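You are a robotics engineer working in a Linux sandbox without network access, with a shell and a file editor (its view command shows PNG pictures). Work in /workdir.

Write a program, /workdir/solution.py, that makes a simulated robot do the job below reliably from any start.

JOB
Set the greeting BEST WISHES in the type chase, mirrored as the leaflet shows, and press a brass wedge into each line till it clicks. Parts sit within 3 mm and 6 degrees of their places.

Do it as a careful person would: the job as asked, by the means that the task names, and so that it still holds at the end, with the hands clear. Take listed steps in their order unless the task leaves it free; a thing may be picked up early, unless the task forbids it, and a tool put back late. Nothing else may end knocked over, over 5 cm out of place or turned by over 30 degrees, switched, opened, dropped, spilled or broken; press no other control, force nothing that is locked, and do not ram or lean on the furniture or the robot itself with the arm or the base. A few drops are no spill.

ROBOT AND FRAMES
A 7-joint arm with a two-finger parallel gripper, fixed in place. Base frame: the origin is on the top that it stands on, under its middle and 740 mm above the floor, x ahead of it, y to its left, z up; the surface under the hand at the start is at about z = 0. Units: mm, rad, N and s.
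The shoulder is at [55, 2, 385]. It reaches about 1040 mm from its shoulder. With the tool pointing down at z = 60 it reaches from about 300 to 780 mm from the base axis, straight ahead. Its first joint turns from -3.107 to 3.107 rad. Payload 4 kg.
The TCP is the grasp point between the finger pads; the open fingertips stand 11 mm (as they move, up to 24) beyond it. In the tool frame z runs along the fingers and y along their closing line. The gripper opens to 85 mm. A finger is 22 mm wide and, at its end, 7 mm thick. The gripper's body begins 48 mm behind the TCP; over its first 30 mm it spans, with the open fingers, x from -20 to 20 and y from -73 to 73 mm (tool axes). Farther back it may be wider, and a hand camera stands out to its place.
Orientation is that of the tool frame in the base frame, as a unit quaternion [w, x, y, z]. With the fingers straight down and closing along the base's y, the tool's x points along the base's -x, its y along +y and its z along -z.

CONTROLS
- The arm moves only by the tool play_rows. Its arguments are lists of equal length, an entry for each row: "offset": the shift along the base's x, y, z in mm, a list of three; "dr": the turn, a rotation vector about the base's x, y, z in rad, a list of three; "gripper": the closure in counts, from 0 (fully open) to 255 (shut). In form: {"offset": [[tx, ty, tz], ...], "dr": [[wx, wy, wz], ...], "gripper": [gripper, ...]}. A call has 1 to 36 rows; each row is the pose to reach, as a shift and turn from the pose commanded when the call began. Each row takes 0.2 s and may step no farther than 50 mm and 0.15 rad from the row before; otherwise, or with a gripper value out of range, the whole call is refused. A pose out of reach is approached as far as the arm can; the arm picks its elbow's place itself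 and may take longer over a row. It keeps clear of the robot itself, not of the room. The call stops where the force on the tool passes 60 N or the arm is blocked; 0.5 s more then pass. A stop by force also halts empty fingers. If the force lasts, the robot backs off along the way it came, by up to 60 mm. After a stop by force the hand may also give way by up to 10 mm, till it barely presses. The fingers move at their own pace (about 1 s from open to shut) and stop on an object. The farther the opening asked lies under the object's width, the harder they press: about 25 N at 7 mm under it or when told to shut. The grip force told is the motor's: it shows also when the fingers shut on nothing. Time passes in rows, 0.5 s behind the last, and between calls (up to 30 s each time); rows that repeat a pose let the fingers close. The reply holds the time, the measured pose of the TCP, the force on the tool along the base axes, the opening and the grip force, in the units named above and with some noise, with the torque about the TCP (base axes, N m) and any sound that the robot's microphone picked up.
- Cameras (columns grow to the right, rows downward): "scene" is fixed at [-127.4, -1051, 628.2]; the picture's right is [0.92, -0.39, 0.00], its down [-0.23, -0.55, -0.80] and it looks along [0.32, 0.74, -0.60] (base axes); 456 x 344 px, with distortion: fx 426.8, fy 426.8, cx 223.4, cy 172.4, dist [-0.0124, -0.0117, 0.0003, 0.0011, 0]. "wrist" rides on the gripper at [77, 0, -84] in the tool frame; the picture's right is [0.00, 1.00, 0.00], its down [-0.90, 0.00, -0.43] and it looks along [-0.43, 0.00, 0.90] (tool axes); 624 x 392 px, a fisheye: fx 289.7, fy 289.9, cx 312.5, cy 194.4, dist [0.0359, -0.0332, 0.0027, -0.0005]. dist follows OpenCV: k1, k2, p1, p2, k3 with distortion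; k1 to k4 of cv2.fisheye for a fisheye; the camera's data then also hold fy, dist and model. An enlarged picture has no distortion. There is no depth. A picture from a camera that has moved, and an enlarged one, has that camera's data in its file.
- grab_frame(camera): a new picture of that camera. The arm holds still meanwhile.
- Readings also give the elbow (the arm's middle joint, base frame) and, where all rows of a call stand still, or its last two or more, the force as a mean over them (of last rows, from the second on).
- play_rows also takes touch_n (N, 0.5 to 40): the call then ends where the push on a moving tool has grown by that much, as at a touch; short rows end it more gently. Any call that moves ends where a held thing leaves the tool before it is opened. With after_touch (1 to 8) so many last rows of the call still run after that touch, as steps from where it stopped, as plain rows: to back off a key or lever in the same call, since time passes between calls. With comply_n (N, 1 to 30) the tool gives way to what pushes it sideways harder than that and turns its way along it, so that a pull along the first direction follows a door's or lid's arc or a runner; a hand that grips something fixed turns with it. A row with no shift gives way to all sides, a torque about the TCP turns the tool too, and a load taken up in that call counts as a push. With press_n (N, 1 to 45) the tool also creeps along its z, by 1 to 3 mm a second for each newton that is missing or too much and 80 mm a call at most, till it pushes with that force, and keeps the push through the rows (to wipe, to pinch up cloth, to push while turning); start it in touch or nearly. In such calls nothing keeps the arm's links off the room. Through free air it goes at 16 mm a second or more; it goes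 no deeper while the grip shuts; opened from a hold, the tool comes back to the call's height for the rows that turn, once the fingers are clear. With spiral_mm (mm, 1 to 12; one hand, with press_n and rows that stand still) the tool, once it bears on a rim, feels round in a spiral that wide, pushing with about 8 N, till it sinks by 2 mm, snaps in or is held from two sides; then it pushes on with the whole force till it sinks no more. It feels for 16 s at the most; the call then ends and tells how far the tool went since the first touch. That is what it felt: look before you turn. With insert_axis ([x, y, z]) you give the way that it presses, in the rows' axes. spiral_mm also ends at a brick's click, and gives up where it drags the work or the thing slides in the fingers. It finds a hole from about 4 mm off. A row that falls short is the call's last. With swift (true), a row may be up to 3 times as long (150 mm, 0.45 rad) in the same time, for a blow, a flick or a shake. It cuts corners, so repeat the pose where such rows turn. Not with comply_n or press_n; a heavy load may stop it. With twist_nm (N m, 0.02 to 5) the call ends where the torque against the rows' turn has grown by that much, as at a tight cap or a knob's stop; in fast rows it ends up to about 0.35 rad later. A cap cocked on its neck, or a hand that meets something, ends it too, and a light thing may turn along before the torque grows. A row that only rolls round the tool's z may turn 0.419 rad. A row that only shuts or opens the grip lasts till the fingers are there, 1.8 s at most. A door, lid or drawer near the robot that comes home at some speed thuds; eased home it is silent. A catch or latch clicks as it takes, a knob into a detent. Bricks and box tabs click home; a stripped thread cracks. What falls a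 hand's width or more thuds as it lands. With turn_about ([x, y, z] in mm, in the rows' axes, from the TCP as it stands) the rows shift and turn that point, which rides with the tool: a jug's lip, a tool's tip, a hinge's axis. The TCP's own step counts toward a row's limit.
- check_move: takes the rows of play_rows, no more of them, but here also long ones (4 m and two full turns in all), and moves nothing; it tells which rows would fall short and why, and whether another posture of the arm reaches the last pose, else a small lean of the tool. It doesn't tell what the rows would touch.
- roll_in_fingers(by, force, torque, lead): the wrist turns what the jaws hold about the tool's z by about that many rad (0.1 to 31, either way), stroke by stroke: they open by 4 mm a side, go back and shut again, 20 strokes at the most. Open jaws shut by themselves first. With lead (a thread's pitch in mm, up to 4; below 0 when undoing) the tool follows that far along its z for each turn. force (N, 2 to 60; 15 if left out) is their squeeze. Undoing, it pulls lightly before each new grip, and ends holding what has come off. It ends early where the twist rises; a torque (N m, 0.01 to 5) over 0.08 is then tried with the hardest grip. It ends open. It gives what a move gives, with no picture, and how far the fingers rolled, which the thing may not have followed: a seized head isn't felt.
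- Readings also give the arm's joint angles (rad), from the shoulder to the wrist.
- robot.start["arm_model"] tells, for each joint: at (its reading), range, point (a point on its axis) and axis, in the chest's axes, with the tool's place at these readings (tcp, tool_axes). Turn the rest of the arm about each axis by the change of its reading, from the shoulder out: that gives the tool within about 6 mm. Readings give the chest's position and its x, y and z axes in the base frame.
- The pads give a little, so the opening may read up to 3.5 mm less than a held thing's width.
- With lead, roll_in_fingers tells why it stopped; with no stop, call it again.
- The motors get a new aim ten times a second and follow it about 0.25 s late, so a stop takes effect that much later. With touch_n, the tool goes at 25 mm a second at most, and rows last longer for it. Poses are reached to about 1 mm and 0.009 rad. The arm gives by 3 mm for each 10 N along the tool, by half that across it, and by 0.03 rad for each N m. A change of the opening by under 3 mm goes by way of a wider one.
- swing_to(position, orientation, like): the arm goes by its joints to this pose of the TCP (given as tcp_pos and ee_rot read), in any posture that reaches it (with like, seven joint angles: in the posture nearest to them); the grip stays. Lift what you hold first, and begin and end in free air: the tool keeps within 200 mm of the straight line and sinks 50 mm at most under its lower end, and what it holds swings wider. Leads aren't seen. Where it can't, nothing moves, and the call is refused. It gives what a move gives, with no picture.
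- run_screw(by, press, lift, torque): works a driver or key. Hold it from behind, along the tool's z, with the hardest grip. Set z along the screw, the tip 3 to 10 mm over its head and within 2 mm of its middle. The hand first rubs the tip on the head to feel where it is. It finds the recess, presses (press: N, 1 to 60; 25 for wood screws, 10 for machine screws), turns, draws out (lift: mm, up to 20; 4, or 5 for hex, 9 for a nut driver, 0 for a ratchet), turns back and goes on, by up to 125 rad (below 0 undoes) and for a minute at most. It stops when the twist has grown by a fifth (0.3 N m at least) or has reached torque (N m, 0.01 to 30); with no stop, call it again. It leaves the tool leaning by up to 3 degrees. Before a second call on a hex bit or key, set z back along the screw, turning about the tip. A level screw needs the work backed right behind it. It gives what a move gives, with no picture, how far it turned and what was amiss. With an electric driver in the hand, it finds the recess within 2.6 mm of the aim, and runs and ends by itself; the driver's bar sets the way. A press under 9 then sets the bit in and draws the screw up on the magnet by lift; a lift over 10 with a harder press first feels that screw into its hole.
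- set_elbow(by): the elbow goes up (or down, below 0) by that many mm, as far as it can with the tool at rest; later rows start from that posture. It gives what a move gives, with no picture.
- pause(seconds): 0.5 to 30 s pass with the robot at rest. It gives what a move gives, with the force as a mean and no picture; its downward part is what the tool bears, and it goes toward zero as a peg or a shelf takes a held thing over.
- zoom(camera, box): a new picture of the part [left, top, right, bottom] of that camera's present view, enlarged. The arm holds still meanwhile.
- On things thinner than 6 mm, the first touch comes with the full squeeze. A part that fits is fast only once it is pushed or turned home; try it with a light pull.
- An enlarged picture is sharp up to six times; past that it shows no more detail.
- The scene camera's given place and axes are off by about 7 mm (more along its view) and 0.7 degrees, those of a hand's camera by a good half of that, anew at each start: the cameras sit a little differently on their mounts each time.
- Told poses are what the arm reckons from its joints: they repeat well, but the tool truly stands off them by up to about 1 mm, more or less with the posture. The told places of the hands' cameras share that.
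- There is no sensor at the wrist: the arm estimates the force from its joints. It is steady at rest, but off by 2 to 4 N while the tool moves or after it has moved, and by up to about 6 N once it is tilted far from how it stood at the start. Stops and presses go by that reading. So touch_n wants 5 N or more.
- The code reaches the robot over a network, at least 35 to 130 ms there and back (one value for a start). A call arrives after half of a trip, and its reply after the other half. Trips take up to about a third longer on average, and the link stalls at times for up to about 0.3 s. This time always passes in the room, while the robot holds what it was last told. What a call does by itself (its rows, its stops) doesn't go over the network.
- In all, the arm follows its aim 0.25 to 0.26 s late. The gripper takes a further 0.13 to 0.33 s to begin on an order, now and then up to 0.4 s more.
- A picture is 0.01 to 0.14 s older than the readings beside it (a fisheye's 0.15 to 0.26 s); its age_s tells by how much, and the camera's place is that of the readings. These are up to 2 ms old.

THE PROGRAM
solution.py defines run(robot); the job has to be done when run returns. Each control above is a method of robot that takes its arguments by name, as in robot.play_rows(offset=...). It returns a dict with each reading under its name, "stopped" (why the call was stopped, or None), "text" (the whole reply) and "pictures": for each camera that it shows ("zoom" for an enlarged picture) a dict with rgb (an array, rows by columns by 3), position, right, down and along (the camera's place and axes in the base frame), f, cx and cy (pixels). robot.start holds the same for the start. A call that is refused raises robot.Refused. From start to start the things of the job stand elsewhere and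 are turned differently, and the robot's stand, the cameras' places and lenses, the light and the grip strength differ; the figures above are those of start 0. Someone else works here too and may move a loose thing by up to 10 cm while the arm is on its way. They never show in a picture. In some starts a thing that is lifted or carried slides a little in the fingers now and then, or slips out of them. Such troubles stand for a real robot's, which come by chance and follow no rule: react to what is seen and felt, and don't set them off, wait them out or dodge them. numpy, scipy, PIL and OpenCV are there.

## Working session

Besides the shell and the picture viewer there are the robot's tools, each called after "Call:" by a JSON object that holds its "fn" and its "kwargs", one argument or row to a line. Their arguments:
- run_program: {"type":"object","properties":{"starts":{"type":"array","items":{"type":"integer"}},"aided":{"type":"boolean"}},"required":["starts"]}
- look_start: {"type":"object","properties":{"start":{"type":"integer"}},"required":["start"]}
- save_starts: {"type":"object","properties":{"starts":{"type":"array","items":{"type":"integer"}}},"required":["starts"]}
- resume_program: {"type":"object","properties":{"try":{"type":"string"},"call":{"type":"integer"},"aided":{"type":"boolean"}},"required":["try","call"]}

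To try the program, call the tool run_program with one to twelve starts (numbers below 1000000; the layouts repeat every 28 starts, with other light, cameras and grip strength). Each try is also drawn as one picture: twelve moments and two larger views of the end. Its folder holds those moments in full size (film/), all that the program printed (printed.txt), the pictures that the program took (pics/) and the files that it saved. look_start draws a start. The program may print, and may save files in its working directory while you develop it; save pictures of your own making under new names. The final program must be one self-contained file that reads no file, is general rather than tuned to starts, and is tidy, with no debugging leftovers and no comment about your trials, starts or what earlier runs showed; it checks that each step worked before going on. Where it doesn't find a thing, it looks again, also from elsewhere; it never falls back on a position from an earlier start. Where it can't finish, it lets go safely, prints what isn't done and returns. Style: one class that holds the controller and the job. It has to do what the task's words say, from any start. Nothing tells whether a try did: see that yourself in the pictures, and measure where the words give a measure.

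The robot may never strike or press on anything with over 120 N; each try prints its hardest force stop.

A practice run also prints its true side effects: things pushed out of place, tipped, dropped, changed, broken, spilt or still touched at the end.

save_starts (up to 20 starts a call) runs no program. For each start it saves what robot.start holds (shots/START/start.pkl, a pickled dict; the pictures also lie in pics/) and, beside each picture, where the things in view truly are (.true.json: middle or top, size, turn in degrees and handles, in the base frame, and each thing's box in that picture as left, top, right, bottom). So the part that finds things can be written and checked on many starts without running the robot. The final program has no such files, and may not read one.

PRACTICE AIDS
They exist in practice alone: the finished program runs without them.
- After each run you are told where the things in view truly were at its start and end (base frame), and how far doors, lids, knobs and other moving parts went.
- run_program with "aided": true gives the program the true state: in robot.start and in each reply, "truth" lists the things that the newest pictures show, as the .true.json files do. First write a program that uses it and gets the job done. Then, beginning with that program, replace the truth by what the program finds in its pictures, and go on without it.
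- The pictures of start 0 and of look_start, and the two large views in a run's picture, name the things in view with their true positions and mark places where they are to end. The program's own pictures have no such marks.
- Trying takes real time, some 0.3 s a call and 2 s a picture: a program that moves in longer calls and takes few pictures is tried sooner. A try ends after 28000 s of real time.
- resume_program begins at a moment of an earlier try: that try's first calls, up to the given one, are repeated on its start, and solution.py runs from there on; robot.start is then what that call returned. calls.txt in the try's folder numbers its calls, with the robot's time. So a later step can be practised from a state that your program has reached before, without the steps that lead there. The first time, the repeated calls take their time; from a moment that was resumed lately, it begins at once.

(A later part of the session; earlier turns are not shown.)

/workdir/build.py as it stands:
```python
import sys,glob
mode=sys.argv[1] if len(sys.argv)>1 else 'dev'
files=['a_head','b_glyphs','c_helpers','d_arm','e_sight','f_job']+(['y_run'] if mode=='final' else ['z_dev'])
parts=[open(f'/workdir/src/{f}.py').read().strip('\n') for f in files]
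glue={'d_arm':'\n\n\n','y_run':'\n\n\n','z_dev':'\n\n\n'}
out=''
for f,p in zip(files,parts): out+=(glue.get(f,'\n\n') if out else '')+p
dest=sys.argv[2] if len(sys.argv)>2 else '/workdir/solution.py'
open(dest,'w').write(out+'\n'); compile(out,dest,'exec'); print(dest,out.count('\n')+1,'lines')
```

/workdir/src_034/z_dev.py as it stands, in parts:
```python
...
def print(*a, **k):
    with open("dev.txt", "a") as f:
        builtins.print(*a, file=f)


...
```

```bash
cd /workdir && sed -n 1500,2010p solution.py
```

```text
                     for skew, roll in np.radians(grid(skews, rolls))]
            later_up = part.pose[:3, :3] @ frame(turn=SIDES[sides[0]])[2, :3]
            later_floor = (to_base(part.pose, corners(part.kind)) @ later_up).min()
            for rise, depth in ((4, 9), (3, 5), (7, 8), (7, 4)):
                hand[:3, 3] = middle(part) + rise * UP + (depth - fingertip(width)) * hand[:3, 2]
                tips = to_base(hand, grid((-FINGER_HALF, FINGER_HALF), (0,), (fingertip(width),)))
                hand[:3, 3] += later_up * max(0.0, later_floor + 3 - (tips @ later_up).min())
                grip = np.linalg.inv(hand) @ part.pose
                pads = to_base(hand, grid((-6 * np.sign(tilt),), (-width / 2, width / 2),
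                                          (fingertip(width),)))
                holds += [Record(pose=turn @ hand, grip=grip, width=width, detour=detour,
                                 spread=width + 20 * skew + 12 * roll,
                                 cost=cost + max(5 * skew, 55 * skew - 25) + 9 * roll
                                 + (rise - depth + 5) / 6)
                          for skew, roll, turn in turns
                          if to_base(turn, pads)[:, 2].max() < top - 5]
        return holds

    def best_hold(self, part, holds):
        """The best of the holds that the arm reaches and that leave room for the hand, if any."""
        if not holds:
            return None
        poses = np.array([hold.pose for hold in holds])
        costs = np.array([hold.cost for hold in holds])
        costs += np.maximum(self.posture(poses)[1], self.posture(poses @ frame(-HOVER * UP))[1])
        costs += 0.15 * abs(wrap(heading(poses[:, :3, 1]) - heading(self.tool()[:3, 1])))
        for failed in self.failed_holds:
            apart = (poses - failed)[:, :3] * (30, 30, 30, 1)
            costs += 3 * (length(apart.reshape(len(poses), -1)) < 9)
        best = Record(cost=np.inf)
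        for index in np.argsort(costs):
            if costs[index] >= best.cost:
                break
            hold = holds[index]
            room = self.clearance(hold.pose[None], hold.width, part)[0] + 0.5
            for play in (16, 10, 6) if room > 1 else ():
                way = np.array([hold.pose @ frame(-back * UP) for back in (0, 8, 18, 32, HOVER)])
                gap = min(room, self.clearance(way, hold.spread + play, part).min())
                cost = costs[index] + (16 - play) / 12 + max(0, 4 - gap) / 2
                if gap > 1 and cost < best.cost:
                    best = Record(pose=hold.pose, grip=hold.grip.copy(), width=hold.width,
                                  spread=hold.spread, opening=hold.spread + play, hover=way[-1],
                                  part=part, pull=None, cost=cost, detour=hold.detour)
        return best if np.isfinite(best.cost) else None

    def pulls(self, part):
        """Free ways along the table on which a part gets out of a tight corner, the best first."""
        choices = grid(np.radians(np.arange(0, 360, 15)), (40, 60, 80, 100, 125))
        pulls = level(choices[:, 0]) * choices[:, 1:]
        ends = middle(part) + pulls
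        costs = (length(ends - self.shoulder) / 40 - np.minimum(self.room_distance(ends), 100) / 15
                 + np.maximum(to_local(self.leaflet, ends)[:, 1], 0) / 30)
        around = (ends * (1, 1, 0))[:, None] + 32 * level(np.arange(12) * np.pi / 6) + 6 * UP
        costs += 1.5 * (self.gaps(around, 0, part).min(1) < 0)
        body = to_base(part.pose, corners(part.kind)) + 3 * UP
        body += 6 * unit((body - middle(part)) * (1, 1, 0))
        shares = np.linspace(0.2, 1, 12)[:, None, None]
        gaps = [self.gaps(body + shares * pull, 0, part).min() for pull in pulls]
        return pulls[[index for index in np.argsort(costs) if gaps[index] > 0]]

    def dragging_hold(self, part):
        """A way to slide the part elsewhere, the shut fingers hooked behind it or on its top."""
        angles = np.radians(grid(range(0, 360, 10), range(-20, 61, 10), range(-48, 49, 12)))
        poses, back = tool_poses(np.c_[np.zeros((len(angles), 3)), angles]), frame(-HOVER * UP)
        tips = turned(poses, grid((-FINGER_HALF, FINGER_HALF), (-7, 7), (fingertip(0),)))
        weights = np.exp(-tips[..., 2:] / 1.5)
        lowest = np.c_[((tips * weights).sum(1) / weights.sum(1))[:, :2], tips[..., 2].min(1)]
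        heights = to_base(part.pose, corners(part.kind))[:, 2]
        top, half = np.r_[middle(part)[:2], heights.max()], np.ptp(corners(part.kind), axis=0) / 2
        contacts = ((4, np.ptp(heights) / 2), (3, 4), (-4, 0))
        for pull, (behind, depth) in itertools.product(self.pulls(part)[:16], contacts):
            rim = 1 / (abs(unit(pull) @ part.pose[:3, :3]) / half).max()
            poses[:, :3, 3] = top - (rim + behind) * unit(pull) - depth * UP - lowest
            ends, hovers = shifted(poses, pull), shifted(poses, (depth + 5) * UP) @ back
            costs = np.max([self.posture(way)[1] for way in (poses, ends, hovers)], 0)
            costs += length(angles[:, 1:])
            within = np.flatnonzero(np.isfinite(costs))
            if not len(within):
                continue
            gaps = np.min([self.clearance(way[within], 0, part) for way in
                           (poses, (poses + ends) / 2, ends, hovers, ends @ back)], 0)
            if gaps.max() > 0:
                tightness = np.where(gaps > 0, np.maximum(10 - gaps, 0) / 3, np.inf)
                best = within[np.argmin(costs[within] + tightness)]
                return Record(pose=poses[best], hover=hovers[best], cost=DRAGGING_COST, opening=0,
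                              part=part, pull=pull)
        return None

    def choose_hold(self, part, slot):
        """A hold on the part, as plain as the room around it allows; None if there is none."""
        hold = self.best_hold(part, self.setting_holds(part, slot))
        if hold is None or hold.cost > 4:
            hold = self.best_hold(part, self.setting_holds(part, slot)
                                  + self.carrying_holds(part, (0, -10, 10, -20, 20), (0,)))
        if hold is None or hold.cost > 9:
            hold = self.best_hold(part, self.setting_holds(part, slot) + self.carrying_holds(
                part, np.arange(-48, 49, 8), np.arange(-24, 25, 8)))
        if hold is None or hold.cost - hold.detour > DRAGGING_COST + 6 * self.regrips:
            hold = self.dragging_hold(part) or hold
        return hold

    def choose_part(self, slot):
        """A hold on what has to be picked up next."""
        wanted = [part for part in self.parts if part.kind and len(self.floors(middle(part))) > 1]
        if not wanted and not any(part.kind == slot.kind for part in self.parts):
            self.search(slot.kind)
        wanted = wanted or [part for part in self.parts if part.kind == slot.kind]
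        in_the_way = [part for part in self.parts if part.kind not in (None, "A", "R")
                      and any(0 < length(middle(part) - middle(other)) < 90 for other in wanted)]
        for parts in (wanted, in_the_way):
            holds = [hold for hold in (self.choose_hold(part, slot) for part in parts) if hold]
            if holds:
                return min(holds, key=lambda hold: hold.cost
                           + length(middle(hold.part) - self.tool()[:3, 3]) / 400)
        self.scan(middle(wanted[0]), 330, 150, self.any_yaw())
        raise RuntimeError(f"the hand finds no room at the {wanted[0].kind}")

    def confirm(self, sought):
        """The part as a close look shows it, or else as a second look from above has shown it."""
        known, place = list(self.parts), middle(sought)
        self.observe(self.zoom(place, 55))
        near = [part for part in self.parts
                if part.kind == sought.kind and length(middle(part) - place) < 25]
        fresh = [part for part in near if not any(part is old for old in known)]
        if fresh or near and near[0].score > LIKELY and length(self.overlooked - place) < 10:
            return (fresh + near)[0]
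        self.overlooked = place
        self.scan(place, 330, 170)
        raise RuntimeError(f"the {sought.kind} is not where it was")

    def fetch(self, slot):
        """Goes to the part, has a close look at it and picks it up."""
        hold = self.choose_part(slot)
        for _ in range(4):
            self.failed_holds.append(hold.pose)
            self.set_opening(hold.opening)
            self.travel(hold.hover)
            part = self.confirm(hold.part)
            self.failed_holds.pop()
            hold = self.choose_hold(part, slot)
            if hold is None:
                raise RuntimeError(f"the hand finds no room at the {part.kind}")
            offset = difference(hold.hover, self.tool())
            if length(offset[:3]) < 20 and length(offset[3:]) < 0.25:
                break
        else:
            self.set_opening(hold.opening)
            self.travel(hold.hover)
        self.set_opening(hold.opening)
        self.glide(hold.hover, rest=1)
        if hold.pull is None:
            self.pick_up(hold)
        else:
            self.drag(hold)

    def give_up(self, hold):
        self.set_opening(hold.opening)
        self.glide(hold.hover)
        self.failed_holds.append(hold.pose)
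        self.dropped.add(hold.part.kind)
        raise RuntimeError(f"the fingers did not get hold of the {hold.part.kind}")

    def drag(self, hold):
        self.glide(hold.hover @ frame(HOVER * UP), touch=12, rest=1)
        self.glide(moved(hold.pose, -2 * UP), step=1.5, touch=8, rest=1)
        self.glide(moved(self.tool(), hold.pull - 1.5 * UP), step=5, touch=25, rest=1)
        away = self.straight(self.tool() @ frame(-HOVER * UP), 25)
        self.play([moved(self.tool(), 8 * UP), *away])
        self.rise()
        self.dropped.add(hold.part.kind)
        self.fall = middle(hold.part) + hold.pull / 2
        self.regrips += 1

    def pick_up(self, hold):
        if not self.glide(hold.pose, touch=12, rest=1):
            self.give_up(hold)
        self.settle(hold.pose, within=1.2)
        self.set_opening(hold.width - 8)
        if not hold.width - 3.5 < self.opening() < hold.spread + 2:
            self.give_up(hold)
        self.parts = [part for part in self.parts if part is not hold.part]
        self.failed_holds.append(hold.pose)
        self.held = Record(kind=hold.part.kind, width=min(self.opening(), hold.width + 0.3),
                           grip=hold.grip, aim=hold.grip, trusted=True)
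        self.rise()
        self.check_hold()

    def rise(self):
        """Takes the hand to the carrying height: straight up if there is room, else backwards."""
        start = self.tool()
        lowest = start[2, 3] - 35 if self.held is None else to_base(start, self.load())[:, 2].min()
        height = CARRY_HEIGHT - 35 - lowest
        if height > 1:
            back = -start[:3, 2] * (1, 1, 0)
            ways = np.array([[moved(start, lift * UP), moved(start, height * UP + away * back)]
                             for lift, away in ((12, 0), (5, HOVER), (2, 2 * HOVER))])
            rooms = [self.clearance(way[1:], self.opening(), load=self.load())[0]
                     if np.isfinite(self.posture(way)[1]).all() else -np.inf for way in ways]
            first, last = ways[np.argmax(np.minimum(rooms, 8))]
            self.play([first if height > 12 else last, *self.straight(last, 20, first)])

    def check_hold(self):
        """Notices a part that has slipped out of the fingers."""
        if self.held and self.opening() < self.held.width - 3:
            self.dropped.add(self.held.kind)
            self.fall = to_base(self.tool() @ self.held.grip, (0, 0, 0)) * (1, 1, 0)
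            kind, self.held = self.held.kind, None
            raise RuntimeError(f"the {kind} slipped out of the fingers")

    # ---- Putting down

    def let_go(self, opening):
        kind, pose = self.held.kind, self.tool() @ self.held.grip
        self.held = None
        self.set_opening(opening)
        return Record(kind=kind, pose=pose, score=LIKELY)

    def free_spots(self):
        """Places on the bare table or in a tray that are handy and well away from everything."""
        table = grow((self.plain > 0) | (self.ground == 0), -5) & grow(self.ground == 0, -9)
        spots = self.cells.reshape(MAP_SHAPE + (3,)) + self.ground[..., None] * UP
        spots = spots[::5, ::5][(table | grow(self.ground == TRAY_FLOOR, -7))[::5, ::5]]
        room = np.min([box_distance(to_local(pose, spots + 10 * UP), low, high)
                       for pose, low, high in self.low_boxes()], 0)
        room = np.minimum(room, self.room_distance(spots) - 40)
        radius = length((spots - self.shoulder)[:, :2])
        costs = (length(spots - self.tool()[:3, 3]) / 300 + length(spots - self.chase[:3, 3]) / 600
                 + np.maximum(60 - room, 0) / 10 + np.maximum(abs(radius - 470) - 130, 0) / 20)
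        return spots[[index for index in np.argsort(costs)[:150] if room[index] > 30]]

    def prospects(self, kind, places):
        """For a part that rests on the same side at each place, how awkward its next hold is."""
        part = Record(kind=kind, pose=places[0])
        slots = [slot for slot in self.open_slots() if slot.kind == kind]
        if not slots:
            return 0.0
        holds = self.setting_holds(part, slots[0]) or self.carrying_holds(part, (0,), (0,))
        poses = places[:, None] @ np.linalg.inv([hold.grip for hold in holds])
        strains = self.posture(poses.reshape(-1, 4, 4), 2.8)[1].reshape(len(places), -1)
        costs = np.minimum([hold.cost for hold in holds], 50.0)
        return np.minimum(strains + costs - costs.min(), 10).min(1)

    def choose_landing(self, spots):
        """Poses for the held part, standing if it can, at the first spot that suits the arm."""
        kind, grip, back = self.held.kind, np.linalg.inv(self.held.grip), frame(-HOVER * UP)
        for side, spot in itertools.product(self.landings(self.held.grip), spots):
            places = np.array([resting(kind, frame(turn=yaw * UP) @ frame(turn=SIDES[side]), spot)
                               for yaw in np.radians(np.arange(0, 360, 15))])
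            poses = places @ grip
            costs = self.posture(poses)[1] + self.posture(poses @ back)[1]
            costs += self.prospects(kind, places)
            room = np.minimum(self.clearance(shifted(poses, 6 * UP), self.held.width + 16),
                              self.clearance(poses @ back, self.held.width + 16))
            good = np.flatnonzero((costs < 2.5) & (room > 4))
            if len(good):
                costs += 0.3 * abs(wrap(heading(poses[:, :3, 1]) - heading(self.tool()[:3, 1])))
                costs += self.random.uniform(0, self.regrips, len(costs))
                return places[good[np.argsort(costs[good])[:4]]]
        raise RuntimeError("there is no free place for the held part")

    def put_down(self):
        """Puts the held part on a free spot, from where it can be gripped anew."""
        self.see_hold()
        places = self.choose_landing(self.free_spots())
        hovers = shifted(places @ np.linalg.inv(self.held.grip), (CARRY_HEIGHT - 33) * UP)
        place = places[self.travel(*hovers)]
        self.observe(self.zoom(place[:3, 3], 70))
        if any(length(middle(part) - place[:3, 3]) < 42 for part in self.parts):
            raise RuntimeError("the free spot is taken")
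        self.see_hold()
        goal = place @ np.linalg.inv(self.held.grip)
        self.glide(moved(goal, 25 * UP))
        self.glide(moved(goal, -0.5 * UP), touch=8, rest=1)
        self.check_hold()
        if self.tool()[2, 3] > goal[2, 3] + 6:
            self.parts.append(obstacle(place[:2, 3], (20, 20), 0))
            raise RuntimeError("something lies under the held part")
        part = self.let_go(self.held.width + 16)
        self.glide(self.tool() @ frame(-HOVER * UP))
        self.parts.append(part)
        self.regrips += 1
        self.setbacks += self.regrips > 3

    def lower_and_let_go(self):
        """Leaves the held part on whatever is under it."""
        height = to_base(self.tool(), self.load())[:, 2].min()
        self.glide(moved(self.tool(), -height * UP), touch=8, rest=1)
        self.let_go(self.held.width + 8)
        self.rise()

    # ---- Setting

    def seat_for(self, slot):
        """Where the part belongs, in the chase's frame; a wedge goes to the middle of the gap."""
        x = slot.x
        before = self.slots[slot.number - 1]
        if slot.kind == "wedge":
            end = before.x if before.seat is None else before.seat[0, 3]
            x = (end - WIDTHS[before.kind] / 2 - LINE_END) / 2
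        return frame((x, slot.y, CHASE_FLOOR))

    def over_slot(self, slot, grip, heights=(0, CARRY_HEIGHT - 45), back=0.0):
        """Tool poses that hold a part so high over its seat, and so far back from its neighbour."""
        seat = self.chase @ self.seat_for(slot)
        places = np.array([seat @ frame((-back, 0, height)) for height in heights])
        return places @ np.linalg.inv(grip)

    def setting_strain(self, slot, grip):
        """How awkward it is to set a part that is held like this (inf: the hand has no room)."""
        poses = self.over_slot(slot, grip)
        return self.posture(poses)[1].max() if self.clearance(poses, RELEASE).min() > 0 else np.inf

    def suits(self, slot):
        """Whether the part, as it is held, can be set with the fingers clear of chase and type."""
        held = self.held
        if held.kind != slot.kind or not held.trusted or abs(held.grip[1, 1]) < 0.99:
            return False
        pads = to_local(held.grip, grid((-FINGER_HALF, FINGER_HALF), (0,),
                                        fingertip(DEPTH) - np.array([0, 12])))
        return (pads[:, 2].min() > CHASE_TOP - CHASE_FLOOR + 0.4 and held.grip[2, 2] < -0.93
                and (slot.first or pads[:, 0].max() < WIDTHS[slot.kind] / 2 + 0.3)
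                and np.isfinite(self.setting_strain(slot, held.grip)))

    def set_part(self, slot):
        """Lowers the held part into the line and slides it up to its neighbour."""
        last = slot.kind == "wedge" or self.slots[slot.number + 1].seat is not None
        before = self.slots[slot.number - 1]
        slack = 0.0 if slot.first or before.seat is None else max(0.0, before.x - before.seat[0, 3])
        back = 0.0 if last else 4.0 + slack + min(slot.tries, 3)
        slot.tries += 1
        self.travel(self.over_slot(slot, self.held.grip, back=back)[1])
        self.held.trusted = self.see_hold()
        self.learn_aim()
        view = self.zoom(to_base(self.chase, (slot.x, slot.y, CHASE_TOP)), 110)
        if not self.see_chase(view, least=0.6 if slot.tries == 1 else 0.5):
            self.find_chase()
            raise RuntimeError("the chase had to be looked for")
        entry, above, high = self.over_slot(slot, self.held.grip, (0.3, 13, 26), back)
        if not self.suits(slot) or length(difference(high, self.tool())[:2]) > 15:
            return
        self.glide(high)
        if self.glide(above, touch=12, rest=1):
            self.settle(above)
            self.glide(entry, step=4, touch=14, rest=1)
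        self.check_hold()
        if slot.kind == "wedge" and self.tool()[2, 3] < entry[2, 3] + 5:
            self.push_home(slot, entry, (2, 4, 6))
        elif self.tool()[2, 3] > entry[2, 3] + 4.5:
            self.glide(high)
            raise RuntimeError(f"the {slot.kind} did not go into the line")
        elif not last:
            snug = self.over_slot(slot, self.held.grip, (0.3,), -0.9)[0]
            self.glide(snug, step=1, touch=9, rest=2)
        self.let_go(RELEASE)
        slot.seat, self.regrips = self.seat_for(slot), 0
        self.glide(moved(self.tool(), 40 * UP), rest=2)
        self.check_seats([slot], self.zoom(to_base(self.chase, (slot.x, slot.y, CHASE_TOP)), 75))

    def learn_aim(self):
        """Corrects later holds by a share of how far the held part sits off its aim."""
        if self.held.aim is not None:
            miss = (self.held.grip - self.held.aim)[:3, 3] * (1, 0, 1)
            if length(miss) < 4:
                self.aim_error = np.clip(self.aim_error + 0.4 * miss, -3, 3)
            self.held.aim = None

    def push_home(self, slot, contact, depths):
        """Presses step by step past the first contact till the wedge clicks or gives no more.

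        Tells whether it gave no more.
        """
        for depth in depths:
            if slot.clicked:
                break
            free = self.glide(moved(contact, -depth * UP), step=1.5, touch=20, rest=1)
            if not free or self.reading["ft_force"][2] > 25:
                return True
        return self.reading["ft_force"][2] > 10

    def press(self, slot):
        """Presses a wedge with the shut fingers; one that is still fast does not click again."""
        seat = self.chase @ slot.seat
        hands = seat @ tool_poses([(-6, 0, BODY + fingertip(0), yaw, 0, 0) for yaw in (0, np.pi)])
        hands = hands[np.argsort(self.posture(hands)[1])]
        contact = hands[self.travel(*shifted(hands, 30 * UP))]
        self.set_opening(0)
        self.glide(contact, step=5, touch=10)
        firm = self.push_home(slot, self.tool(), (3, 5, 7, 9, 12, 15))
        fast = slot.doubted and firm and abs(self.tool()[2, 3] - contact[2, 3]) < 3
        slot.clicked, slot.doubted = slot.clicked or fast, False
        self.glide(moved(contact, 30 * UP))
        if not slot.clicked and not slot.doubted:
            self.setbacks += 2
            self.unset(slot)
            self.checked.discard(slot.y)
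            raise RuntimeError("the wedge did not click")

    def unset(self, slot):
        """Counts a slot's part as loose again, so that it is looked at and set anew."""
        self.parts.append(Record(kind=slot.kind, pose=self.chase @ slot.seat, score=0.0))
        self.dropped.add(slot.kind)
        self.fall = to_base(self.chase, slot.seat[:3, 3])
        slot.seat, slot.clicked, slot.doubted = None, False, False

    def misplaced(self, slots, view):
        """The slots whose parts the picture does not show in their places."""
        if not self.see_chase(view):
            return slots
        self.tint_glare(view)
        wrong = []
        for slot in slots:
            part = self.see_seat(view, slot)
            if part.seated:
                slot.seat = part.seat
            else:
                wrong.append(slot)
        return wrong

    def check_seats(self, slots, view):
        """Parts that looks from several sides do not show in their places count as loose again."""
        wrong = self.misplaced(slots, view)
        for y in (0, -110, -60):
            if wrong:
                beside = (self.random.uniform(-1, 1) * y, y, CHASE_TOP)
                self.look(to_base(self.chase, beside), 220, 60)
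                wrong = self.misplaced(wrong, self.zoom(to_base(self.chase, CHASE_TOP * UP), 110))
        for slot in wrong:
            self.unset(slot)
        if wrong:
            raise RuntimeError(f"the {wrong[0].kind} is not in its place")

    def check_line(self, y):
        """Makes sure that a line is complete and right before its wedge goes in."""
        slots = [slot for slot in self.slots if slot.y == y and slot.seat is not None]
        self.check_seats(slots, self.look(to_base(self.chase, (0, y, CHASE_TOP)), 220, 100))
        self.checked.add(y)

    # ---- The job

    def open_slots(self):
        return [slot for slot in self.slots
                if slot.seat is None or slot.kind == "wedge" and not slot.clicked]

    def step(self):
        """Does the next thing that the state of the work calls for."""
        empty = [slot for slot in self.slots if slot.seat is None]
        loose = [slot for slot in self.open_slots() if slot.seat is not None]
        if self.leaflet is None:
            self.find_leaflet()
        elif self.chase is None:
            self.measure_chase()
        elif not self.surveyed:
            self.survey()
        elif self.fall is not None:
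            place, self.fall = self.fall, None
            self.scan(place, 330, 170)
        elif self.held and empty and self.suits(empty[0]):
            self.set_part(empty[0])
        elif self.held:
            self.put_down()
        elif loose:
            self.press(loose[0])
        elif not empty:
            self.withdraw()
            self.finished = not self.open_slots()
        elif empty[0].kind == "wedge" and empty[0].y not in self.checked:
            self.check_line(empty[0].y)
        else:
            self.fetch(empty[0])

    def attempt(self, action):
        """Runs an action. A setback takes the hand up; several in a row bring a fresh posture."""
        try:
            action()
            self.streak = 0
        except (RuntimeError, ValueError, IndexError, cv2.error, self.robot.Refused) as trouble:
            print(f"Setback: {trouble}")
            self.setbacks += 1
            self.streak += 1
            if self.leaflet is not None:
                with contextlib.suppress(RuntimeError, self.robot.Refused):
                    self.rise()
                    if self.streak % 4 == 0:
                        self.unwind()
                    self.check_hold()

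    def withdraw(self):
        """Leaves the hand high over the chase, with a last look at both lines."""
        view = self.look(to_base(self.chase, CHASE_TOP * UP), 260, 110)
        self.check_seats([slot for slot in self.slots if slot.seat is not None], view)

    def work(self):
        for _ in range(200):
            if not self.finished and self.setbacks <= 45:
                self.attempt(self.step)
        for action in (self.put_down, self.put_down, self.put_down, self.lower_and_let_go):
            if self.held:
                self.attempt(action)
        if self.chase is not None and not self.finished:
            self.attempt(self.withdraw)
        for slot in self.open_slots():
            line = 1 + [y for y, _ in LINES].index(slot.y)
            print(f"Not done: the {slot.kind} in line {line} is not",
                  "in its place" if slot.seat is None else "pressed home")
        if not self.open_slots():
            print("Both lines are set and their wedges have clicked.")


def run(robot):
    Typesetter(robot).work()
```

```bash
cd /workdir && ls runs/034_start207 | head; awk 'NR>=300 && NR<=400' runs/034_start207/calls.txt | cut -c1-170; cat tmp/mk.sh; cat tmp/rp.py | head -80
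```

```text
calls.txt
film
film.png
pics
printed.txt
solution.py
300 351.6 s play_rows
301 352.9 s play_rows
302 352.9 s zoom
303 353.0 s zoom
304 353.9 s play_rows
305 355.2 s play_rows
306 355.9 s play_rows
307 356.7 s play_rows
308 357.4 s play_rows
309 359.0 s play_rows
310 360.9 s play_rows
311 362.1 s play_rows
312 363.4 s play_rows
313 363.4 s zoom
314 364.9 s play_rows
315 368.0 s play_rows
316 368.1 s zoom
317 369.3 s play_rows
318 372.1 s play_rows
319 373.9 s play_rows
320 375.1 s play_rows
321 378.2 s play_rows
322 378.3 s zoom
323 378.4 s zoom
324 379.3 s play_rows
325 380.6 s play_rows
326 381.3 s play_rows
327 382.0 s play_rows
328 382.8 s play_rows
329 384.3 s play_rows
330 386.5 s play_rows
331 388.0 s play_rows
332 389.4 s play_rows
333 389.4 s zoom
334 390.8 s play_rows
335 394.4 s play_rows
336 394.4 s zoom
337 395.6 s play_rows
338 398.4 s play_rows
339 400.2 s play_rows
340 401.4 s play_rows
341 403.4 s set_elbow
342 407.0 s play_rows
343 407.1 s zoom
344 407.1 s zoom
345 407.9 s play_rows
346 409.2 s play_rows
347 409.9 s play_rows
348 410.7 s play_rows
349 411.4 s play_rows
350 412.9 s play_rows
351 415.2 s play_rows
352 416.5 s play_rows
353 417.9 s play_rows
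354 417.9 s zoom
355 419.4 s play_rows
356 423.4 s play_rows
357 423.5 s zoom
358 424.7 s play_rows
359 427.5 s play_rows
360 429.5 s play_rows
361 430.6 s play_rows
362 430.7 s zoom
363 434.7 s set_elbow
364 437.5 s play_rows
365 437.5 s zoom
366 437.7 s zoom
367 438.4 s play_rows
368 440.2 s play_rows
369 441.4 s play_rows
370 442.5 s play_rows
371 443.9 s play_rows
372 448.7 s play_rows
373 452.8 s play_rows
374 452.9 s zoom
375 454.1 s play_rows
376 456.9 s play_rows
377 458.8 s play_rows
378 459.9 s play_rows
379 462.5 s set_elbow
380 464.2 s play_rows
381 465.7 s play_rows
382 467.2 s play_rows
383 468.6 s play_rows
384 469.5 s play_rows
385 470.4 s play_rows
386 471.7 s play_rows
387 472.6 s play_rows
388 473.5 s play_rows
389 474.9 s play_rows
390 475.8 s play_rows
391 476.7 s play_rows
392 478.1 s play_rows
393 479.0 s play_rows
394 479.9 s play_rows
395 481.3 s play_rows
396 482.2 s play_rows
397 483.1 s play_rows
398 484.7 s play_rows
399 485.6 s play_rows
400 486.5 s play_rows
#!/bin/bash
# mk.sh RUN VIEW : dev build that resumes at that view and stops at the next set_part; prints the call number
cd /workdir; python3 build.py dev >/dev/null
sed -i "s/^RESUME = None/RESUME = (\"$1\", $2)/" solution.py
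cat >> solution.py <<'F'
HOOK = """
def stop(self, slot): self.setbacks += 100; self.finished = True; self.held = None
Dev.set_part = stop
"""
F
grep -E "zoom|grab_frame" runs/$1/calls.txt | sed -n "$(($2+1))p"
"""offline replay helpers"""
import sys,pickle,time,copy,glob,json,numpy as np,cv2
sys.path.insert(0,'/workdir/tmp')
from sol import *
from sol import _p as P_,_r as R_
from builtins import print
lay=pickle.load(open('/workdir/tmp/layouts.pkl','rb'))
def kind(n): return 'wedge' if 'wedge' in n else 'flower' if 'flower' in n else n.split()[1].upper()
def truth(s): return [Record(kind=kind(t['name']),pose=frame(np.r_[t['centre'][:2],t['foot_top_z'][0]],np.radians(t['yaw'])*UP),score=1) for t in lay[s%28][2] if 'block' in t['name'] or 'wedge' in t['name']]
def load(run):
    d='/workdir/runs/'+run; L=[]
    with open(d+'/views.pkl','rb') as f:
        while True:
            try: L.append(pickle.load(f))
            except EOFError: break
    class R:
        Refused=KeyError
        start=pickle.load(open(d+'/start.pkl','rb'))
    return Typesetter(R),L
def rgb(e): return cv2.imdecode(e['png'],1)
def state(T,e):
    for k,v in copy.deepcopy(e['state']).items(): setattr(T,k,v)
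    T.plain=cv2.imdecode(e['maps'],0).astype(np.float32)-1
    T.reading=e['reading']
    T.survey_map() if hasattr(T,'survey_map') else None
def view(T,e):
    T.reading=e['reading']; v=T.view_of({**e['picture'],'rgb':rgb(e)}); return v
def draw(T,v,parts,im,where='loose',col=(0,255,255)):
    im=im.copy()
    for p in parts:
        c=T.project(v,middle(p))
        if not (0<c[0]<624 and 0<c[1]<624): continue
        cv2.putText(im,f"{p.kind} {getattr(p,'score',0):.2f}",(int(c[0])+14,int(c[1])-14),0,.4,(255,0,0),1)
        if not p.kind: continue
        e=T.part_edges(p.kind,to_local(p.pose,T.eye(v)[:3,3]),where)
        if T.scale(v,middle(p))>2.5:
            for u in T.project(v,to_base(p.pose,e[:,:3])): cv2.circle(im,tuple(np.round(u*4).astype(int)),3,col,-1,cv2.LINE_AA,2)
    return im
def mont(ims,cols,sc=1,out='/workdir/tmp/a.png'):
    H=max(i.shape[0] for i in ims);W=max(i.shape[1] for i in ims); M=np.zeros((-(-len(ims)//cols)*H,cols*W,3),np.uint8)
    for k,i in enumerate(ims): M[k//cols*H:k//cols*H+i.shape[0],k%cols*W:k%cols*W+i.shape[1]]=i
    cv2.imwrite(out,cv2.resize(M,None,fx=sc,fy=sc,interpolation=cv2.INTER_AREA if sc<1 else cv2.INTER_CUBIC)[...,::-1])
```

```bash
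cd /workdir && cat src/z_dev.py; cat tmp/ev.sh; cat tmp/show.sh; awk 'NR>=400 && NR<=440' runs/034_start207/calls.txt | tr '\n' ';'; tail -22 runs/034_start207/calls.txt | tr '\n' ';'; python3 build.py dev
```

```text
import pickle, time, traceback, sys, builtins


def print(*a, **k):
    with open("dev.txt", "a") as f:
        builtins.print(*a, file=f)


def _r(a, n=1):
    return np.round(np.asarray(a, float), n).tolist()


def _p(pose):
    r = Rotation.from_matrix(pose[:3, :3])
    return f"{_r(pose[:3, 3])} yaw {np.degrees(heading(pose[:3, 0])):.1f} tilt {np.degrees(np.arccos(np.clip(pose[2, 2], -1, 1))):.1f}"


STATE = ("leaflet", "leaflet_margin", "chase", "parts", "held", "slots", "mount_error", "balance", "dropped", "checked")


class Dev(Typesetter):
    log = None
    limit = None

    def say(self, *a):
        print(f"[{self.reading['time']:.0f}s #{len(self.log or ())}]", *a)

    def view_of(self, picture):
        view = super().view_of(picture)
        if self.log is None:
            self.log = []
        names = [f.name for f in traceback.extract_stack()[-7:-2]]
        view.number = len(self.log)
        entry = dict(by=names, reading={k: v for k, v in self.reading.items() if k not in ("pictures", "truth", "arm_model")},
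                     state={k: getattr(self, k) for k in STATE}, picture={k: v for k, v in picture.items() if k != "rgb"},
                     png=cv2.imencode(".png", picture["rgb"])[1], maps=cv2.imencode(".png", (self.plain + 1).astype(np.uint8))[1])
        self.log.append(1)
        with open("views.pkl", "ab") as f:
            pickle.dump(entry, f)
        return view

    def note(self, reply):
        super().note(reply)
        if reply["stopped"] or "out of reach" in reply["text"] and "elbow" not in traceback.extract_stack()[-2].name or reply.get("heard"):
            self.say("  !", str(reply["stopped"]).replace("the force on the tool changed by as much as was asked; the commanded pose now lies on the row's line, as far along as the tool got", "touch"), reply.get("heard"), "F", reply["ft_force"], "at", reply["tcp_pos"], "w", reply["grip_width"],
                     "OUT" if "out of reach" in reply["text"] else "", [f.name for f in traceback.extract_stack()[-6:-2]])

    def unwind(self):
        self.say("unwind", self.reading["joint angles"])
        super().unwind()
        self.say("unwound", self.reading["joint angles"], self.reading["tcp_pos"])

    def calibrate(self, views):
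        ok = super().calibrate(views)
        self.say("calibrate", ok, _r(self.mount_error[:3], 2), _r(np.degrees(self.mount_error[3:]), 2), ok and _p(self.chase), "balance", _r(self.balance, 2))
        return ok

    def fit_leaflet(self, view):
        old = self.leaflet
        super().fit_leaflet(view)
        self.say("leaflet", _p(old), "->", _p(self.leaflet), self.leaflet_margin)

    def survey(self):
        super().survey()
        self.say("parts", " ".join(f"{p.kind}:{p.score:.2f}" for p in self.parts))
        if self.limit == "explore":
            self.setbacks = 100

    def pick_up(self, hold):
        self.say("pick", hold.part.kind, _p(hold.part.pose), "score", round(hold.part.score, 2), "cost", round(hold.cost, 1), "open", round(hold.opening),
                 "tool", _r(np.degrees(tool_state(hold.pose)[3:]), 0))
        super().pick_up(hold)

    def give_up(self, hold):
        self.say("  give up: opening", self.opening(), "width", hold.width, "spread", round(hold.spread, 1), "F", self.reading["ft_force"], "off", _r(difference(self.tool(), hold.pose)[:3]))
        super().give_up(hold)

    def rise(self):
        before = self.opening()
        super().rise()
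        if self.held and abs(before - self.held.width) > 0.3:
            self.say("  askew: opening", before, "->", self.opening())

    def drag(self, hold):
        self.say("drag", hold.part.kind, _p(hold.part.pose), "pull", _r(hold.pull), "tool", _r(np.degrees(tool_state(hold.pose)[3:]), 0))
        super().drag(hold)

    def see_hold(self):
        old = self.held.grip
        ok = super().see_hold()
        d = difference(self.held.grip @ frame((0, 0, 15)), old @ frame((0, 0, 15)))
        if not ok or length(d[:3]) > 2 or length(d[3:]) > 0.05:
          self.say("  hold", ok, _r(d[:3]), _r(np.degrees(d[3:])), "w", self.opening())
        return ok

    def see_chase(self, view, **k):
        old = self.chase
        ok = super().see_chase(view, **k)
        d = difference(np.linalg.inv(old) @ self.chase, np.eye(4))
        if "scan" in traceback.extract_stack()[-2].name and length(d[:3]) < 6:
            pass
        elif not ok or length(d[:3]) > 2.5 or length(d[3:]) > 0.015:
            self.say("  chase", ok, _r(d[:3]), _r(np.degrees(d[3:])))
        return ok

    def see_seat(self, view, slot):
        part = super().see_seat(view, slot)
        seat = self.seat_for(slot)
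        d = difference(np.linalg.inv(self.chase) @ part.pose, seat)
        if part.score < 0.66 or length(d[:3]) > 1.2 or length(d[3:]) > 0.04:
          self.say("  seat", slot.kind, _r(d[:3]), _r(np.degrees(d[3:])), round(part.share, 2), round(part.agree, 2))
        return part

    def put_down(self):
        self.say("put_down", self.held.kind)
        super().put_down()

    def search(self, kind):
        self.say("search", kind)
        super().search(kind)

    repressed = False
    corrupt = ()

    def withdraw(self):
        if not self.repressed and not self.open_slots():
            self.repressed = True
            self.listen({"heard": "pop"})
            for slot in self.open_slots():
                Typesetter.press(self, slot)
        super().withdraw()

    def fetch(self, slot):
        if slot.number in self.corrupt:
            self.corrupt = [n for n in self.corrupt if n != slot.number]
            rng = np.random.default_rng(slot.number)
            if slot.number % 2:
                self.say("CORRUPT chase")
                self.chase = moved(self.chase, 85 * level(rng.uniform(0, 6.28)), 0.25 * UP)
            else:
                self.say("CORRUPT", slot.kind)
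                for part in self.parts:
                    if part.kind == slot.kind:
                        part.pose = moved(part.pose, 95 * level(rng.uniform(0, 6.28)), 0.5 * UP)
        super().fetch(slot)

    def press(self, slot):
        self.say("press")
        super().press(slot)


def resumed(robot, run, index):
    class R:
        start = pickle.load(open(f"/workdir/runs/{run}/start.pkl", "rb"))
    t = Dev(R)
    t.robot, t.reading = robot, robot.start
    with open(f"/workdir/runs/{run}/views.pkl", "rb") as f:
        for _ in range(index + 1):
            e = pickle.load(f)
    for k, v in e["state"].items():
        setattr(t, k, v)
    for slot in t.slots:
        slot.doubted = getattr(slot, "doubted", False)
        slot.tries = getattr(slot, "tries", 0)
    t.plain = cv2.imdecode(e["maps"], 0).astype(np.float32) - 1
    t.survey_map()
    t.surveyed = True
    t.grip = max(0, int(round(3 * (85 - (t.held.width - 8 if t.held else t.opening())))))
    return t


def run(robot):
    t = resumed(robot, *RESUME) if RESUME else Dev(robot)
    exec(HOOK)
    pickle.dump({k: v for k, v in robot.start.items() if k != "truth"}, open("start.pkl", "wb"))
    t.limit = LIMIT
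    t.work()
    t.say("END setbacks", t.setbacks, "open", len(t.open_slots()), "cpu", round(time.process_time()))
    builtins.print("END setbacks", t.setbacks, "open", len(t.open_slots()))


LIMIT = None
RESUME = None
HOOK = ""
#!/bin/bash
# notable events of dev runs
for d in "$@"; do echo "== $d snaps $(grep -c snap /workdir/runs/$d/dev.txt)"; grep -E "Setback|\] drag|give up|askew|pop|search|  chase|seat .* 0\.[0-5][0-9]* " /workdir/runs/$d/dev.txt | cut -c1-150 | head -${N:-14}; done
#!/bin/bash
# unusual lines of the dev logs
for d in "$@"; do echo "== $d"; grep -v -E 'calibrate True|\] leaflet .* 6.0$|pick .* cost [0-3]\.[0-9] |None snap.*set_part|Both lines|put_down (flower|wedge|[A-Z])$|  seat [A-Z] .* 0\.[6-9][0-9]* 0\.[6-9][0-9]*$|seat wedge \[-?[012]\..* 0\.[89][0-9]* (0\.[89][0-9]*|1.0)$|unwound \[[^]]*, 1\.2[0-9]*, [^],]*\]|\] parts ' /workdir/runs/$d/dev.txt | sed -E "s/\['step', //; s/'//g" | cut -c1-175 | head -${N:-40}; done
400 486.5 s play_rows;401 487.9 s play_rows;402 488.8 s play_rows;403 489.7 s play_rows;404 491.1 s play_rows;405 492.0 s play_rows;406 492.9 s play_rows;407 493.8 s play_rows;408 494.7 s play_rows;409 495.6 s play_rows;410 497.1 s play_rows;411 498.1 s play_rows;412 499.0 s play_rows;413 500.4 s play_rows;414 501.3 s play_rows;415 502.2 s play_rows;416 503.6 s play_rows;417 504.5 s play_rows;418 505.4 s play_rows;419 506.8 s play_rows;420 507.8 s play_rows;421 508.6 s play_rows;422 510.0 s play_rows;423 510.9 s play_rows;424 511.8 s play_rows;425 513.0 s play_rows;426 513.9 s play_rows;427 514.7 s play_rows;428 516.0 s play_rows;429 516.8 s play_rows;430 517.7 s play_rows;431 518.9 s play_rows;432 519.8 s play_rows;433 520.6 s play_rows;434 521.5 s play_rows;435 522.4 s play_rows;436 523.2 s play_rows;437 524.4 s play_rows;438 525.3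 s play_rows;439 526.2 s play_rows;440 527.4 s play_rows;680 761.9 s play_rows;681 762.8 s play_rows;682 763.6 s play_rows;683 764.3 s zoom;684 765.2 s play_rows;685 766.1 s play_rows;686 767.0 s play_rows;687 771.6 s play_rows;688 773.8 s play_rows;689 773.8 s zoom;690 773.9 s zoom;691 774.8 s play_rows;692 776.6 s play_rows;693 777.8 s play_rows;694 778.9 s play_rows;695 781.2 s set_elbow;696 782.6 s play_rows;697 784.0 s play_rows;698 785.5 s play_rows;699 788.6 s play_rows;700 790.2 s play_rows;701 790.2 s zoom;/workdir/solution.py 2191 lines
```

Call:
{"fn": "run_program", "kwargs": {
  "starts": [207,203]
}}

```text
start 207: the program ran to its end; ended at 859 s after 638 calls; force stops 0; side effects: none; picture: runs/035_start207/film.png
truly, at the start (base frame, mm): type chase middle [227.0, -466.0, 10.0], turned -82.0 degrees; flower block middle [225.0, -177.0, 16.0], turned 29.0 degrees; letter b block middle [109.0, -752.0, 16.0], turned 31.0 degrees; letter e block middle [78.0, -440.0, 12.0], turned 129.0 degrees; letter s block middle [241.0, -663.0, 16.0], turned 138.0 degrees; letter t block middle [345.0, -187.0, 12.0], turned -140.0 degrees; flower block middle [124.0, -479.0, 12.0], turned -50.0 degrees; letter w block middle [225.0, -312.0, 16.0], turned 117.0 degrees; letter i block middle [26.0, -674.0, 16.0], turned 13.0 degrees; letter s block middle [-5.0, -478.0, 12.0], turned 18.0 degrees; letter h block middle [251.0, -92.0, 12.0], turned 141.0 degrees; letter e block middle [432.0, -717.0, 12.0], turned 43.0 degrees; letter s block middle [121.0, -431.0, 12.0], turned 17.0 degrees; brass wedge middle [142.0, -242.0, 15.0], turned -118.0 degrees; brass wedge middle [-37.0, -424.0, 11.0], turned 153.0 degrees; letter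 r block middle [99.0, -666.0, 16.0], turned -78.0 degrees
truly, at the end (base frame, mm): type chase middle [227.0, -466.0, 10.0], turned -82.0 degrees; flower block middle [245.0, -425.0, 22.0], turned 97.0 degrees; letter b block middle [254.0, -498.0, 22.0], turned -82.0 degrees; letter e block middle [251.0, -480.0, 22.0], turned -82.0 degrees; letter s block middle [200.0, -429.0, 22.0], turned -83.0 degrees; letter t block middle [247.0, -445.0, 22.0], turned -82.0 degrees; flower block middle [256.0, -517.0, 22.0], turned -82.0 degrees; letter w block middle [212.0, -519.0, 22.0], turned -82.0 degrees; letter i block middle [209.0, -498.0, 22.0], turned 98.0 degrees; letter s block middle [207.0, -484.0, 22.0], turned -82.0 degrees; letter h block middle [205.0, -465.0, 22.0], turned -82.0 degrees; letter e block middle [202.0, -446.0, 22.0], turned -83.0 degrees; letter s block middle [250.0, -463.0, 22.0], turned -82.0 degrees; brass wedge middle [198.0, -413.0, 21.0], turned 97.0 degrees; brass wedge middle [242.0, -407.0, 21.0], turned 97.0 degrees; greeting leaflet middle [434.0, -454.0, 133.0], turned -93.0 degrees
END setbacks 6 open 0

start 203: the program ran to its end; ended at 523 s after 412 calls; force stops 0; side effects: none; picture: runs/035_start203/film.png
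truly, at the start (base frame, mm): type chase middle [100.0, -446.0, 10.0], turned 18.0 degrees; flower block middle [374.0, -194.0, 16.0], turned -63.0 degrees; letter b block middle [450.0, -707.0, 12.0], turned 137.0 degrees; letter e block middle [319.0, -379.0, 12.0], turned -32.0 degrees; letter s block middle [118.0, -663.0, 12.0], turned 89.0 degrees; letter t block middle [298.0, -119.0, 12.0], turned 1.0 degrees; flower block middle [355.0, -535.0, 12.0], turned 24.0 degrees; letter w block middle [240.0, -492.0, 12.0], turned -167.0 degrees; letter i block middle [299.0, -603.0, 16.0], turned 1.0 degrees; letter s block middle [180.0, -661.0, 16.0], turned -70.0 degrees; letter h block middle [398.0, -71.0, 12.0], turned 72.0 degrees; letter e block middle [281.0, -543.0, 12.0], turned -48.0 degrees; letter s block middle [331.0, -439.0, 12.0], turned -63.0 degrees; brass wedge middle [325.0, -490.0, 11.0], turned -86.0 degrees; brass wedge middle [366.0, -677.0, 15.0], turned 170.0 degrees
truly, at the end (base frame, mm): type chase middle [100.0, -446.0, 10.0], turned 18.0 degrees; flower block middle [144.0, -408.0, 22.0], turned -162.0 degrees; letter b block middle [125.0, -414.0, 22.0], turned 18.0 degrees; letter e block middle [84.0, -475.0, 22.0], turned 18.0 degrees; letter s block middle [121.0, -463.0, 22.0], turned 18.0 degrees; letter t block middle [75.0, -431.0, 22.0], turned 18.0 degrees; flower block middle [56.0, -437.0, 22.0], turned -162.0 degrees; letter w block middle [154.0, -451.0, 22.0], turned 18.0 degrees; letter i block middle [134.0, -459.0, 22.0], turned -162.0 degrees; letter s block middle [68.0, -481.0, 22.0], turned 18.0 degrees; letter h block middle [103.0, -469.0, 22.0], turned 18.0 degrees; letter e block middle [108.0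, -420.0, 22.0], turned 18.0 degrees; letter s block middle [92.0, -425.0, 22.0], turned 18.0 degrees; brass wedge middle [38.0, -443.0, 21.0], turned -162.0 degrees; brass wedge middle [52.0, -485.0, 21.0], turned 18.0 degrees; letter r block middle [248.0, -638.0, 16.0], turned -82.0 degrees
END setbacks 0 open 0
```

```bash
cd /workdir && tmp/show.sh 035_start207; cat > solution.py <<'F'
import pickle
def run(robot):
    s = {k: v for k, v in robot.start.items() if k not in ("pictures", "truth")}
    print(s["text"])
    pickle.dump(s, open("state.pkl", "wb"))
F
```

```text
== 035_start207
[78s #66] pick B [108.6, -752.2, 3.7] yaw 30.8 tilt 0.1 score 0.81 cost 4.5 open 35 tool [-59.0, 10.0, 0.0]
[86s #69]   hold True [-0.6, -0.0, 2.7] [0.0, 1.2, -0.0] w 18.7
[216s #86] pick flower [224.5, -177.3, 3.8] yaw 28.9 tilt 0.2 score 0.77 cost 6.1 open 36 tool [-61.0, -20.0, 0.0]
[286s #99] pick W [224.2, -312.4, 3.9] yaw 117.0 tilt 0.2 score 0.75 cost 5.8 open 40 tool [-63.0, -0.0, -0.0]
Setback: the W slipped out of the fingers
[321s #103]   ! stopped in row 1: the held thing left the tool; the commanded pose is now the measured one None F [0.0, 0.5, 0.2] at [210.6, -515.9, 81.9] w 16.4  scan, look, 
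Setback: the arm stopped on its way
[321s #103] search W
[343s #132]   seat W [-1.8, 0.5, 0.4] [-0.2, -0.1, 1.4] 0.24 0.49
[343s #134]   seat W [-1.8, 0.7, 0.6] [-0.1, -0.0, 0.8] 0.19 0.57
[353s #137]   seat W [-2.6, 0.3, -0.6] [0.2, 0.1, -5.5] 0.21 0.54
[354s #137] pick W [208.6, -515.5, 13.9] yaw -82.5 tilt 22.1 score 0.78 cost 4.9 open 45 tool [-173.0, -0.0, 0.0]
[451s #153] pick H [250.3, -91.9, 0.0] yaw 141.1 tilt 0.0 score 0.82 cost 5.0 open 38 tool [-129.0, 30.0, 0.0]
[547s #161] drag E [432.3, -716.8, -0.1] yaw 43.0 tilt 0.1 pull [-96.6, -25.9, 0.0] tool [-90.0, 10.0, 48.0]
[576s #168] drag E [423.6, -724.4, 8.7] yaw -150.5 tilt 90.3 pull [-96.6, -25.9, 0.0] tool [-70.0, 30.0, 36.0]
[603s #176] pick E [325.9, -752.1, 8.7] yaw 115.7 tilt 89.9 score 0.68 cost 22.0 open 56 tool [-177.0, -30.0, 10.0]
[608s #176]   ! stopped in row 1: the held thing left the tool; the commanded pose is now the measured one None F [-1.2, 0.8, 1.6] at [302.8, -755.5, 34.6] w 16.4  [fetch, pic
[608s #176]   give up: opening 16.4 width 24.0 spread 39.6 F [-1.2, 0.8, 1.6] off [-0.7, -1.0, 1.9]
Setback: the fingers did not get hold of the E
[626s #178] pick E [337.5, -760.8, 8.6] yaw -140.5 tilt 90.2 score 0.73 cost 14.4 open 53 tool [179.0, -30.0, 9.0]
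[630s #178]   ! stopped in row 1: the held thing left the tool; the commanded pose is now the measured one None F [-0.5, -0.2, 0.5] at [313.8, -761.7, 35.4] w 16.4  [fetch, pi
[630s #178]   give up: opening 16.4 width 24.0 spread 36.8 F [-0.5, -0.2, 0.5] off [-0.6, -1.1, 2.7]
Setback: the fingers did not get hold of the E
[648s #180] pick E [347.6, -771.0, 8.6] yaw -76.1 tilt 90.0 score 0.76 cost 9.0 open 47 tool [-15.0, 50.0, 0.0]
[654s #181]   hold True [3.6, 0.7, 3.6] [0.1, 11.7, -0.1] w 23.9
[658s #183]   hold True [0.1, -0.1, -1.8] [0.1, -10.4, -0.1] w 23.9
[680s #186] pick E [129.9, -557.1, 8.6] yaw 156.6 tilt 89.9 score 0.73 cost 6.4 open 40 tool [15.0, 50.0, 0.0]
[686s #187]   hold True [0.8, 0.8, 1.6] [0.0, 10.4, -0.0] w 23.9
[705s #191] pick E [127.4, -535.9, 8.5] yaw -163.7 tilt 90.1 score 0.77 cost 6.1 open 40 tool [-165.0, -30.0, -0.0]
[740s #195] unwind [-1.611, 0.976, -0.272, 1.478, -2.801, -0.731, 0.143]
[760s #196]   hold True [-0.0, 0.8, 4.7] [0.0, -1.3, -0.0] w 23.9
[859s #209] END setbacks 6 open 0 cpu 93
```

Call:
{"fn": "resume_program", "kwargs": {
  "try": "034_start207",
  "call": 378
}}

```text
start 207: the program ran to its end; ended at 460 s after 0 calls; force stops 0; side effects: gt sort13 is still touched; picture: runs/036_start207/film.png
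truly, at the start (base frame, mm): type chase middle [227.0, -466.0, 10.0], turned -82.0 degrees; flower block middle [225.0, -177.0, 16.0], turned 29.0 degrees; letter b block middle [109.0, -752.0, 16.0], turned 31.0 degrees; letter e block middle [78.0, -440.0, 12.0], turned 129.0 degrees; letter s block middle [241.0, -663.0, 16.0], turned 138.0 degrees; letter t block middle [345.0, -187.0, 12.0], turned -140.0 degrees; flower block middle [124.0, -479.0, 12.0], turned -50.0 degrees; letter w block middle [225.0, -312.0, 16.0], turned 117.0 degrees; letter i block middle [26.0, -674.0, 16.0], turned 13.0 degrees; letter s block middle [-5.0, -478.0, 12.0], turned 18.0 degrees; letter h block middle [251.0, -92.0, 12.0], turned 141.0 degrees; letter e block middle [432.0, -717.0, 12.0], turned 43.0 degrees; letter s block middle [121.0, -431.0, 12.0], turned 17.0 degrees; brass wedge middle [142.0, -242.0, 15.0], turned -118.0 degrees; brass wedge middle [-37.0, -424.0, 11.0], turned 153.0 degrees; letter r block middle [99.0, -666.0, 16.0], turned -78.0 degrees
truly, at the end (base frame, mm): type chase middle [227.0, -466.0, 10.0], turned -82.0 degrees; flower block middle [244.0, -425.0, 22.0], turned 97.0 degrees; letter b block middle [254.0, -498.0, 22.0], turned -82.0 degrees; letter e block middle [251.0, -480.0, 22.0], turned -82.0 degrees; letter s block middle [241.0, -663.0, 16.0], turned 138.0 degrees; letter t block middle [247.0, -445.0, 22.0], turned -82.0 degrees; flower block middle [256.0, -517.0, 22.0], turned -82.0 degrees; letter w block middle [212.0, -519.0, 22.0], turned -82.0 degrees; letter i block middle [209.0, -498.0, 22.0], turned 98.0 degrees; letter s block middle [207.0, -484.0, 22.0], turned -82.0 degrees; letter h block middle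 [380.0, -121.0, 57.0], turned 180.0 degrees; letter e block middle [432.0, -717.0, 12.0], turned 43.0 degrees; letter s block middle [250.0, -463.0, 22.0], turned -82.0 degrees; brass wedge middle [142.0, -242.0, 15.0], turned -118.0 degrees; brass wedge middle [242.0, -407.0, 21.0], turned 98.0 degrees; cream type tray middle [178.0, -240.0, 6.0], turned -90.0 degrees
time: 459.9
tcp_pos: [380.9, -120.7, 80.8]
ee_rot: [0.002, 0.003, 1.0, 0.0]
ft_force: [-0.4, 0.5, -0.6]
wrist_torque: [-0.09, -0.11, -0.04]
grip_width: 23.9
grasp_force: 22.2
joint angles: [0.375, 1.075, 1.134, 2.239, 1.745, -0.944, 1.689]
elbow: [409.8, 128.1, 580.1]
joints allow a turn about the tool's z of: [4.712, -1.396]
chest position: [-0.1, -0.0, 384.6]
chest axes: [[1.0, 0.0, 0.0], [0.0, 1.0, 0.0], [0.0, 0.0, 1.0]]
```

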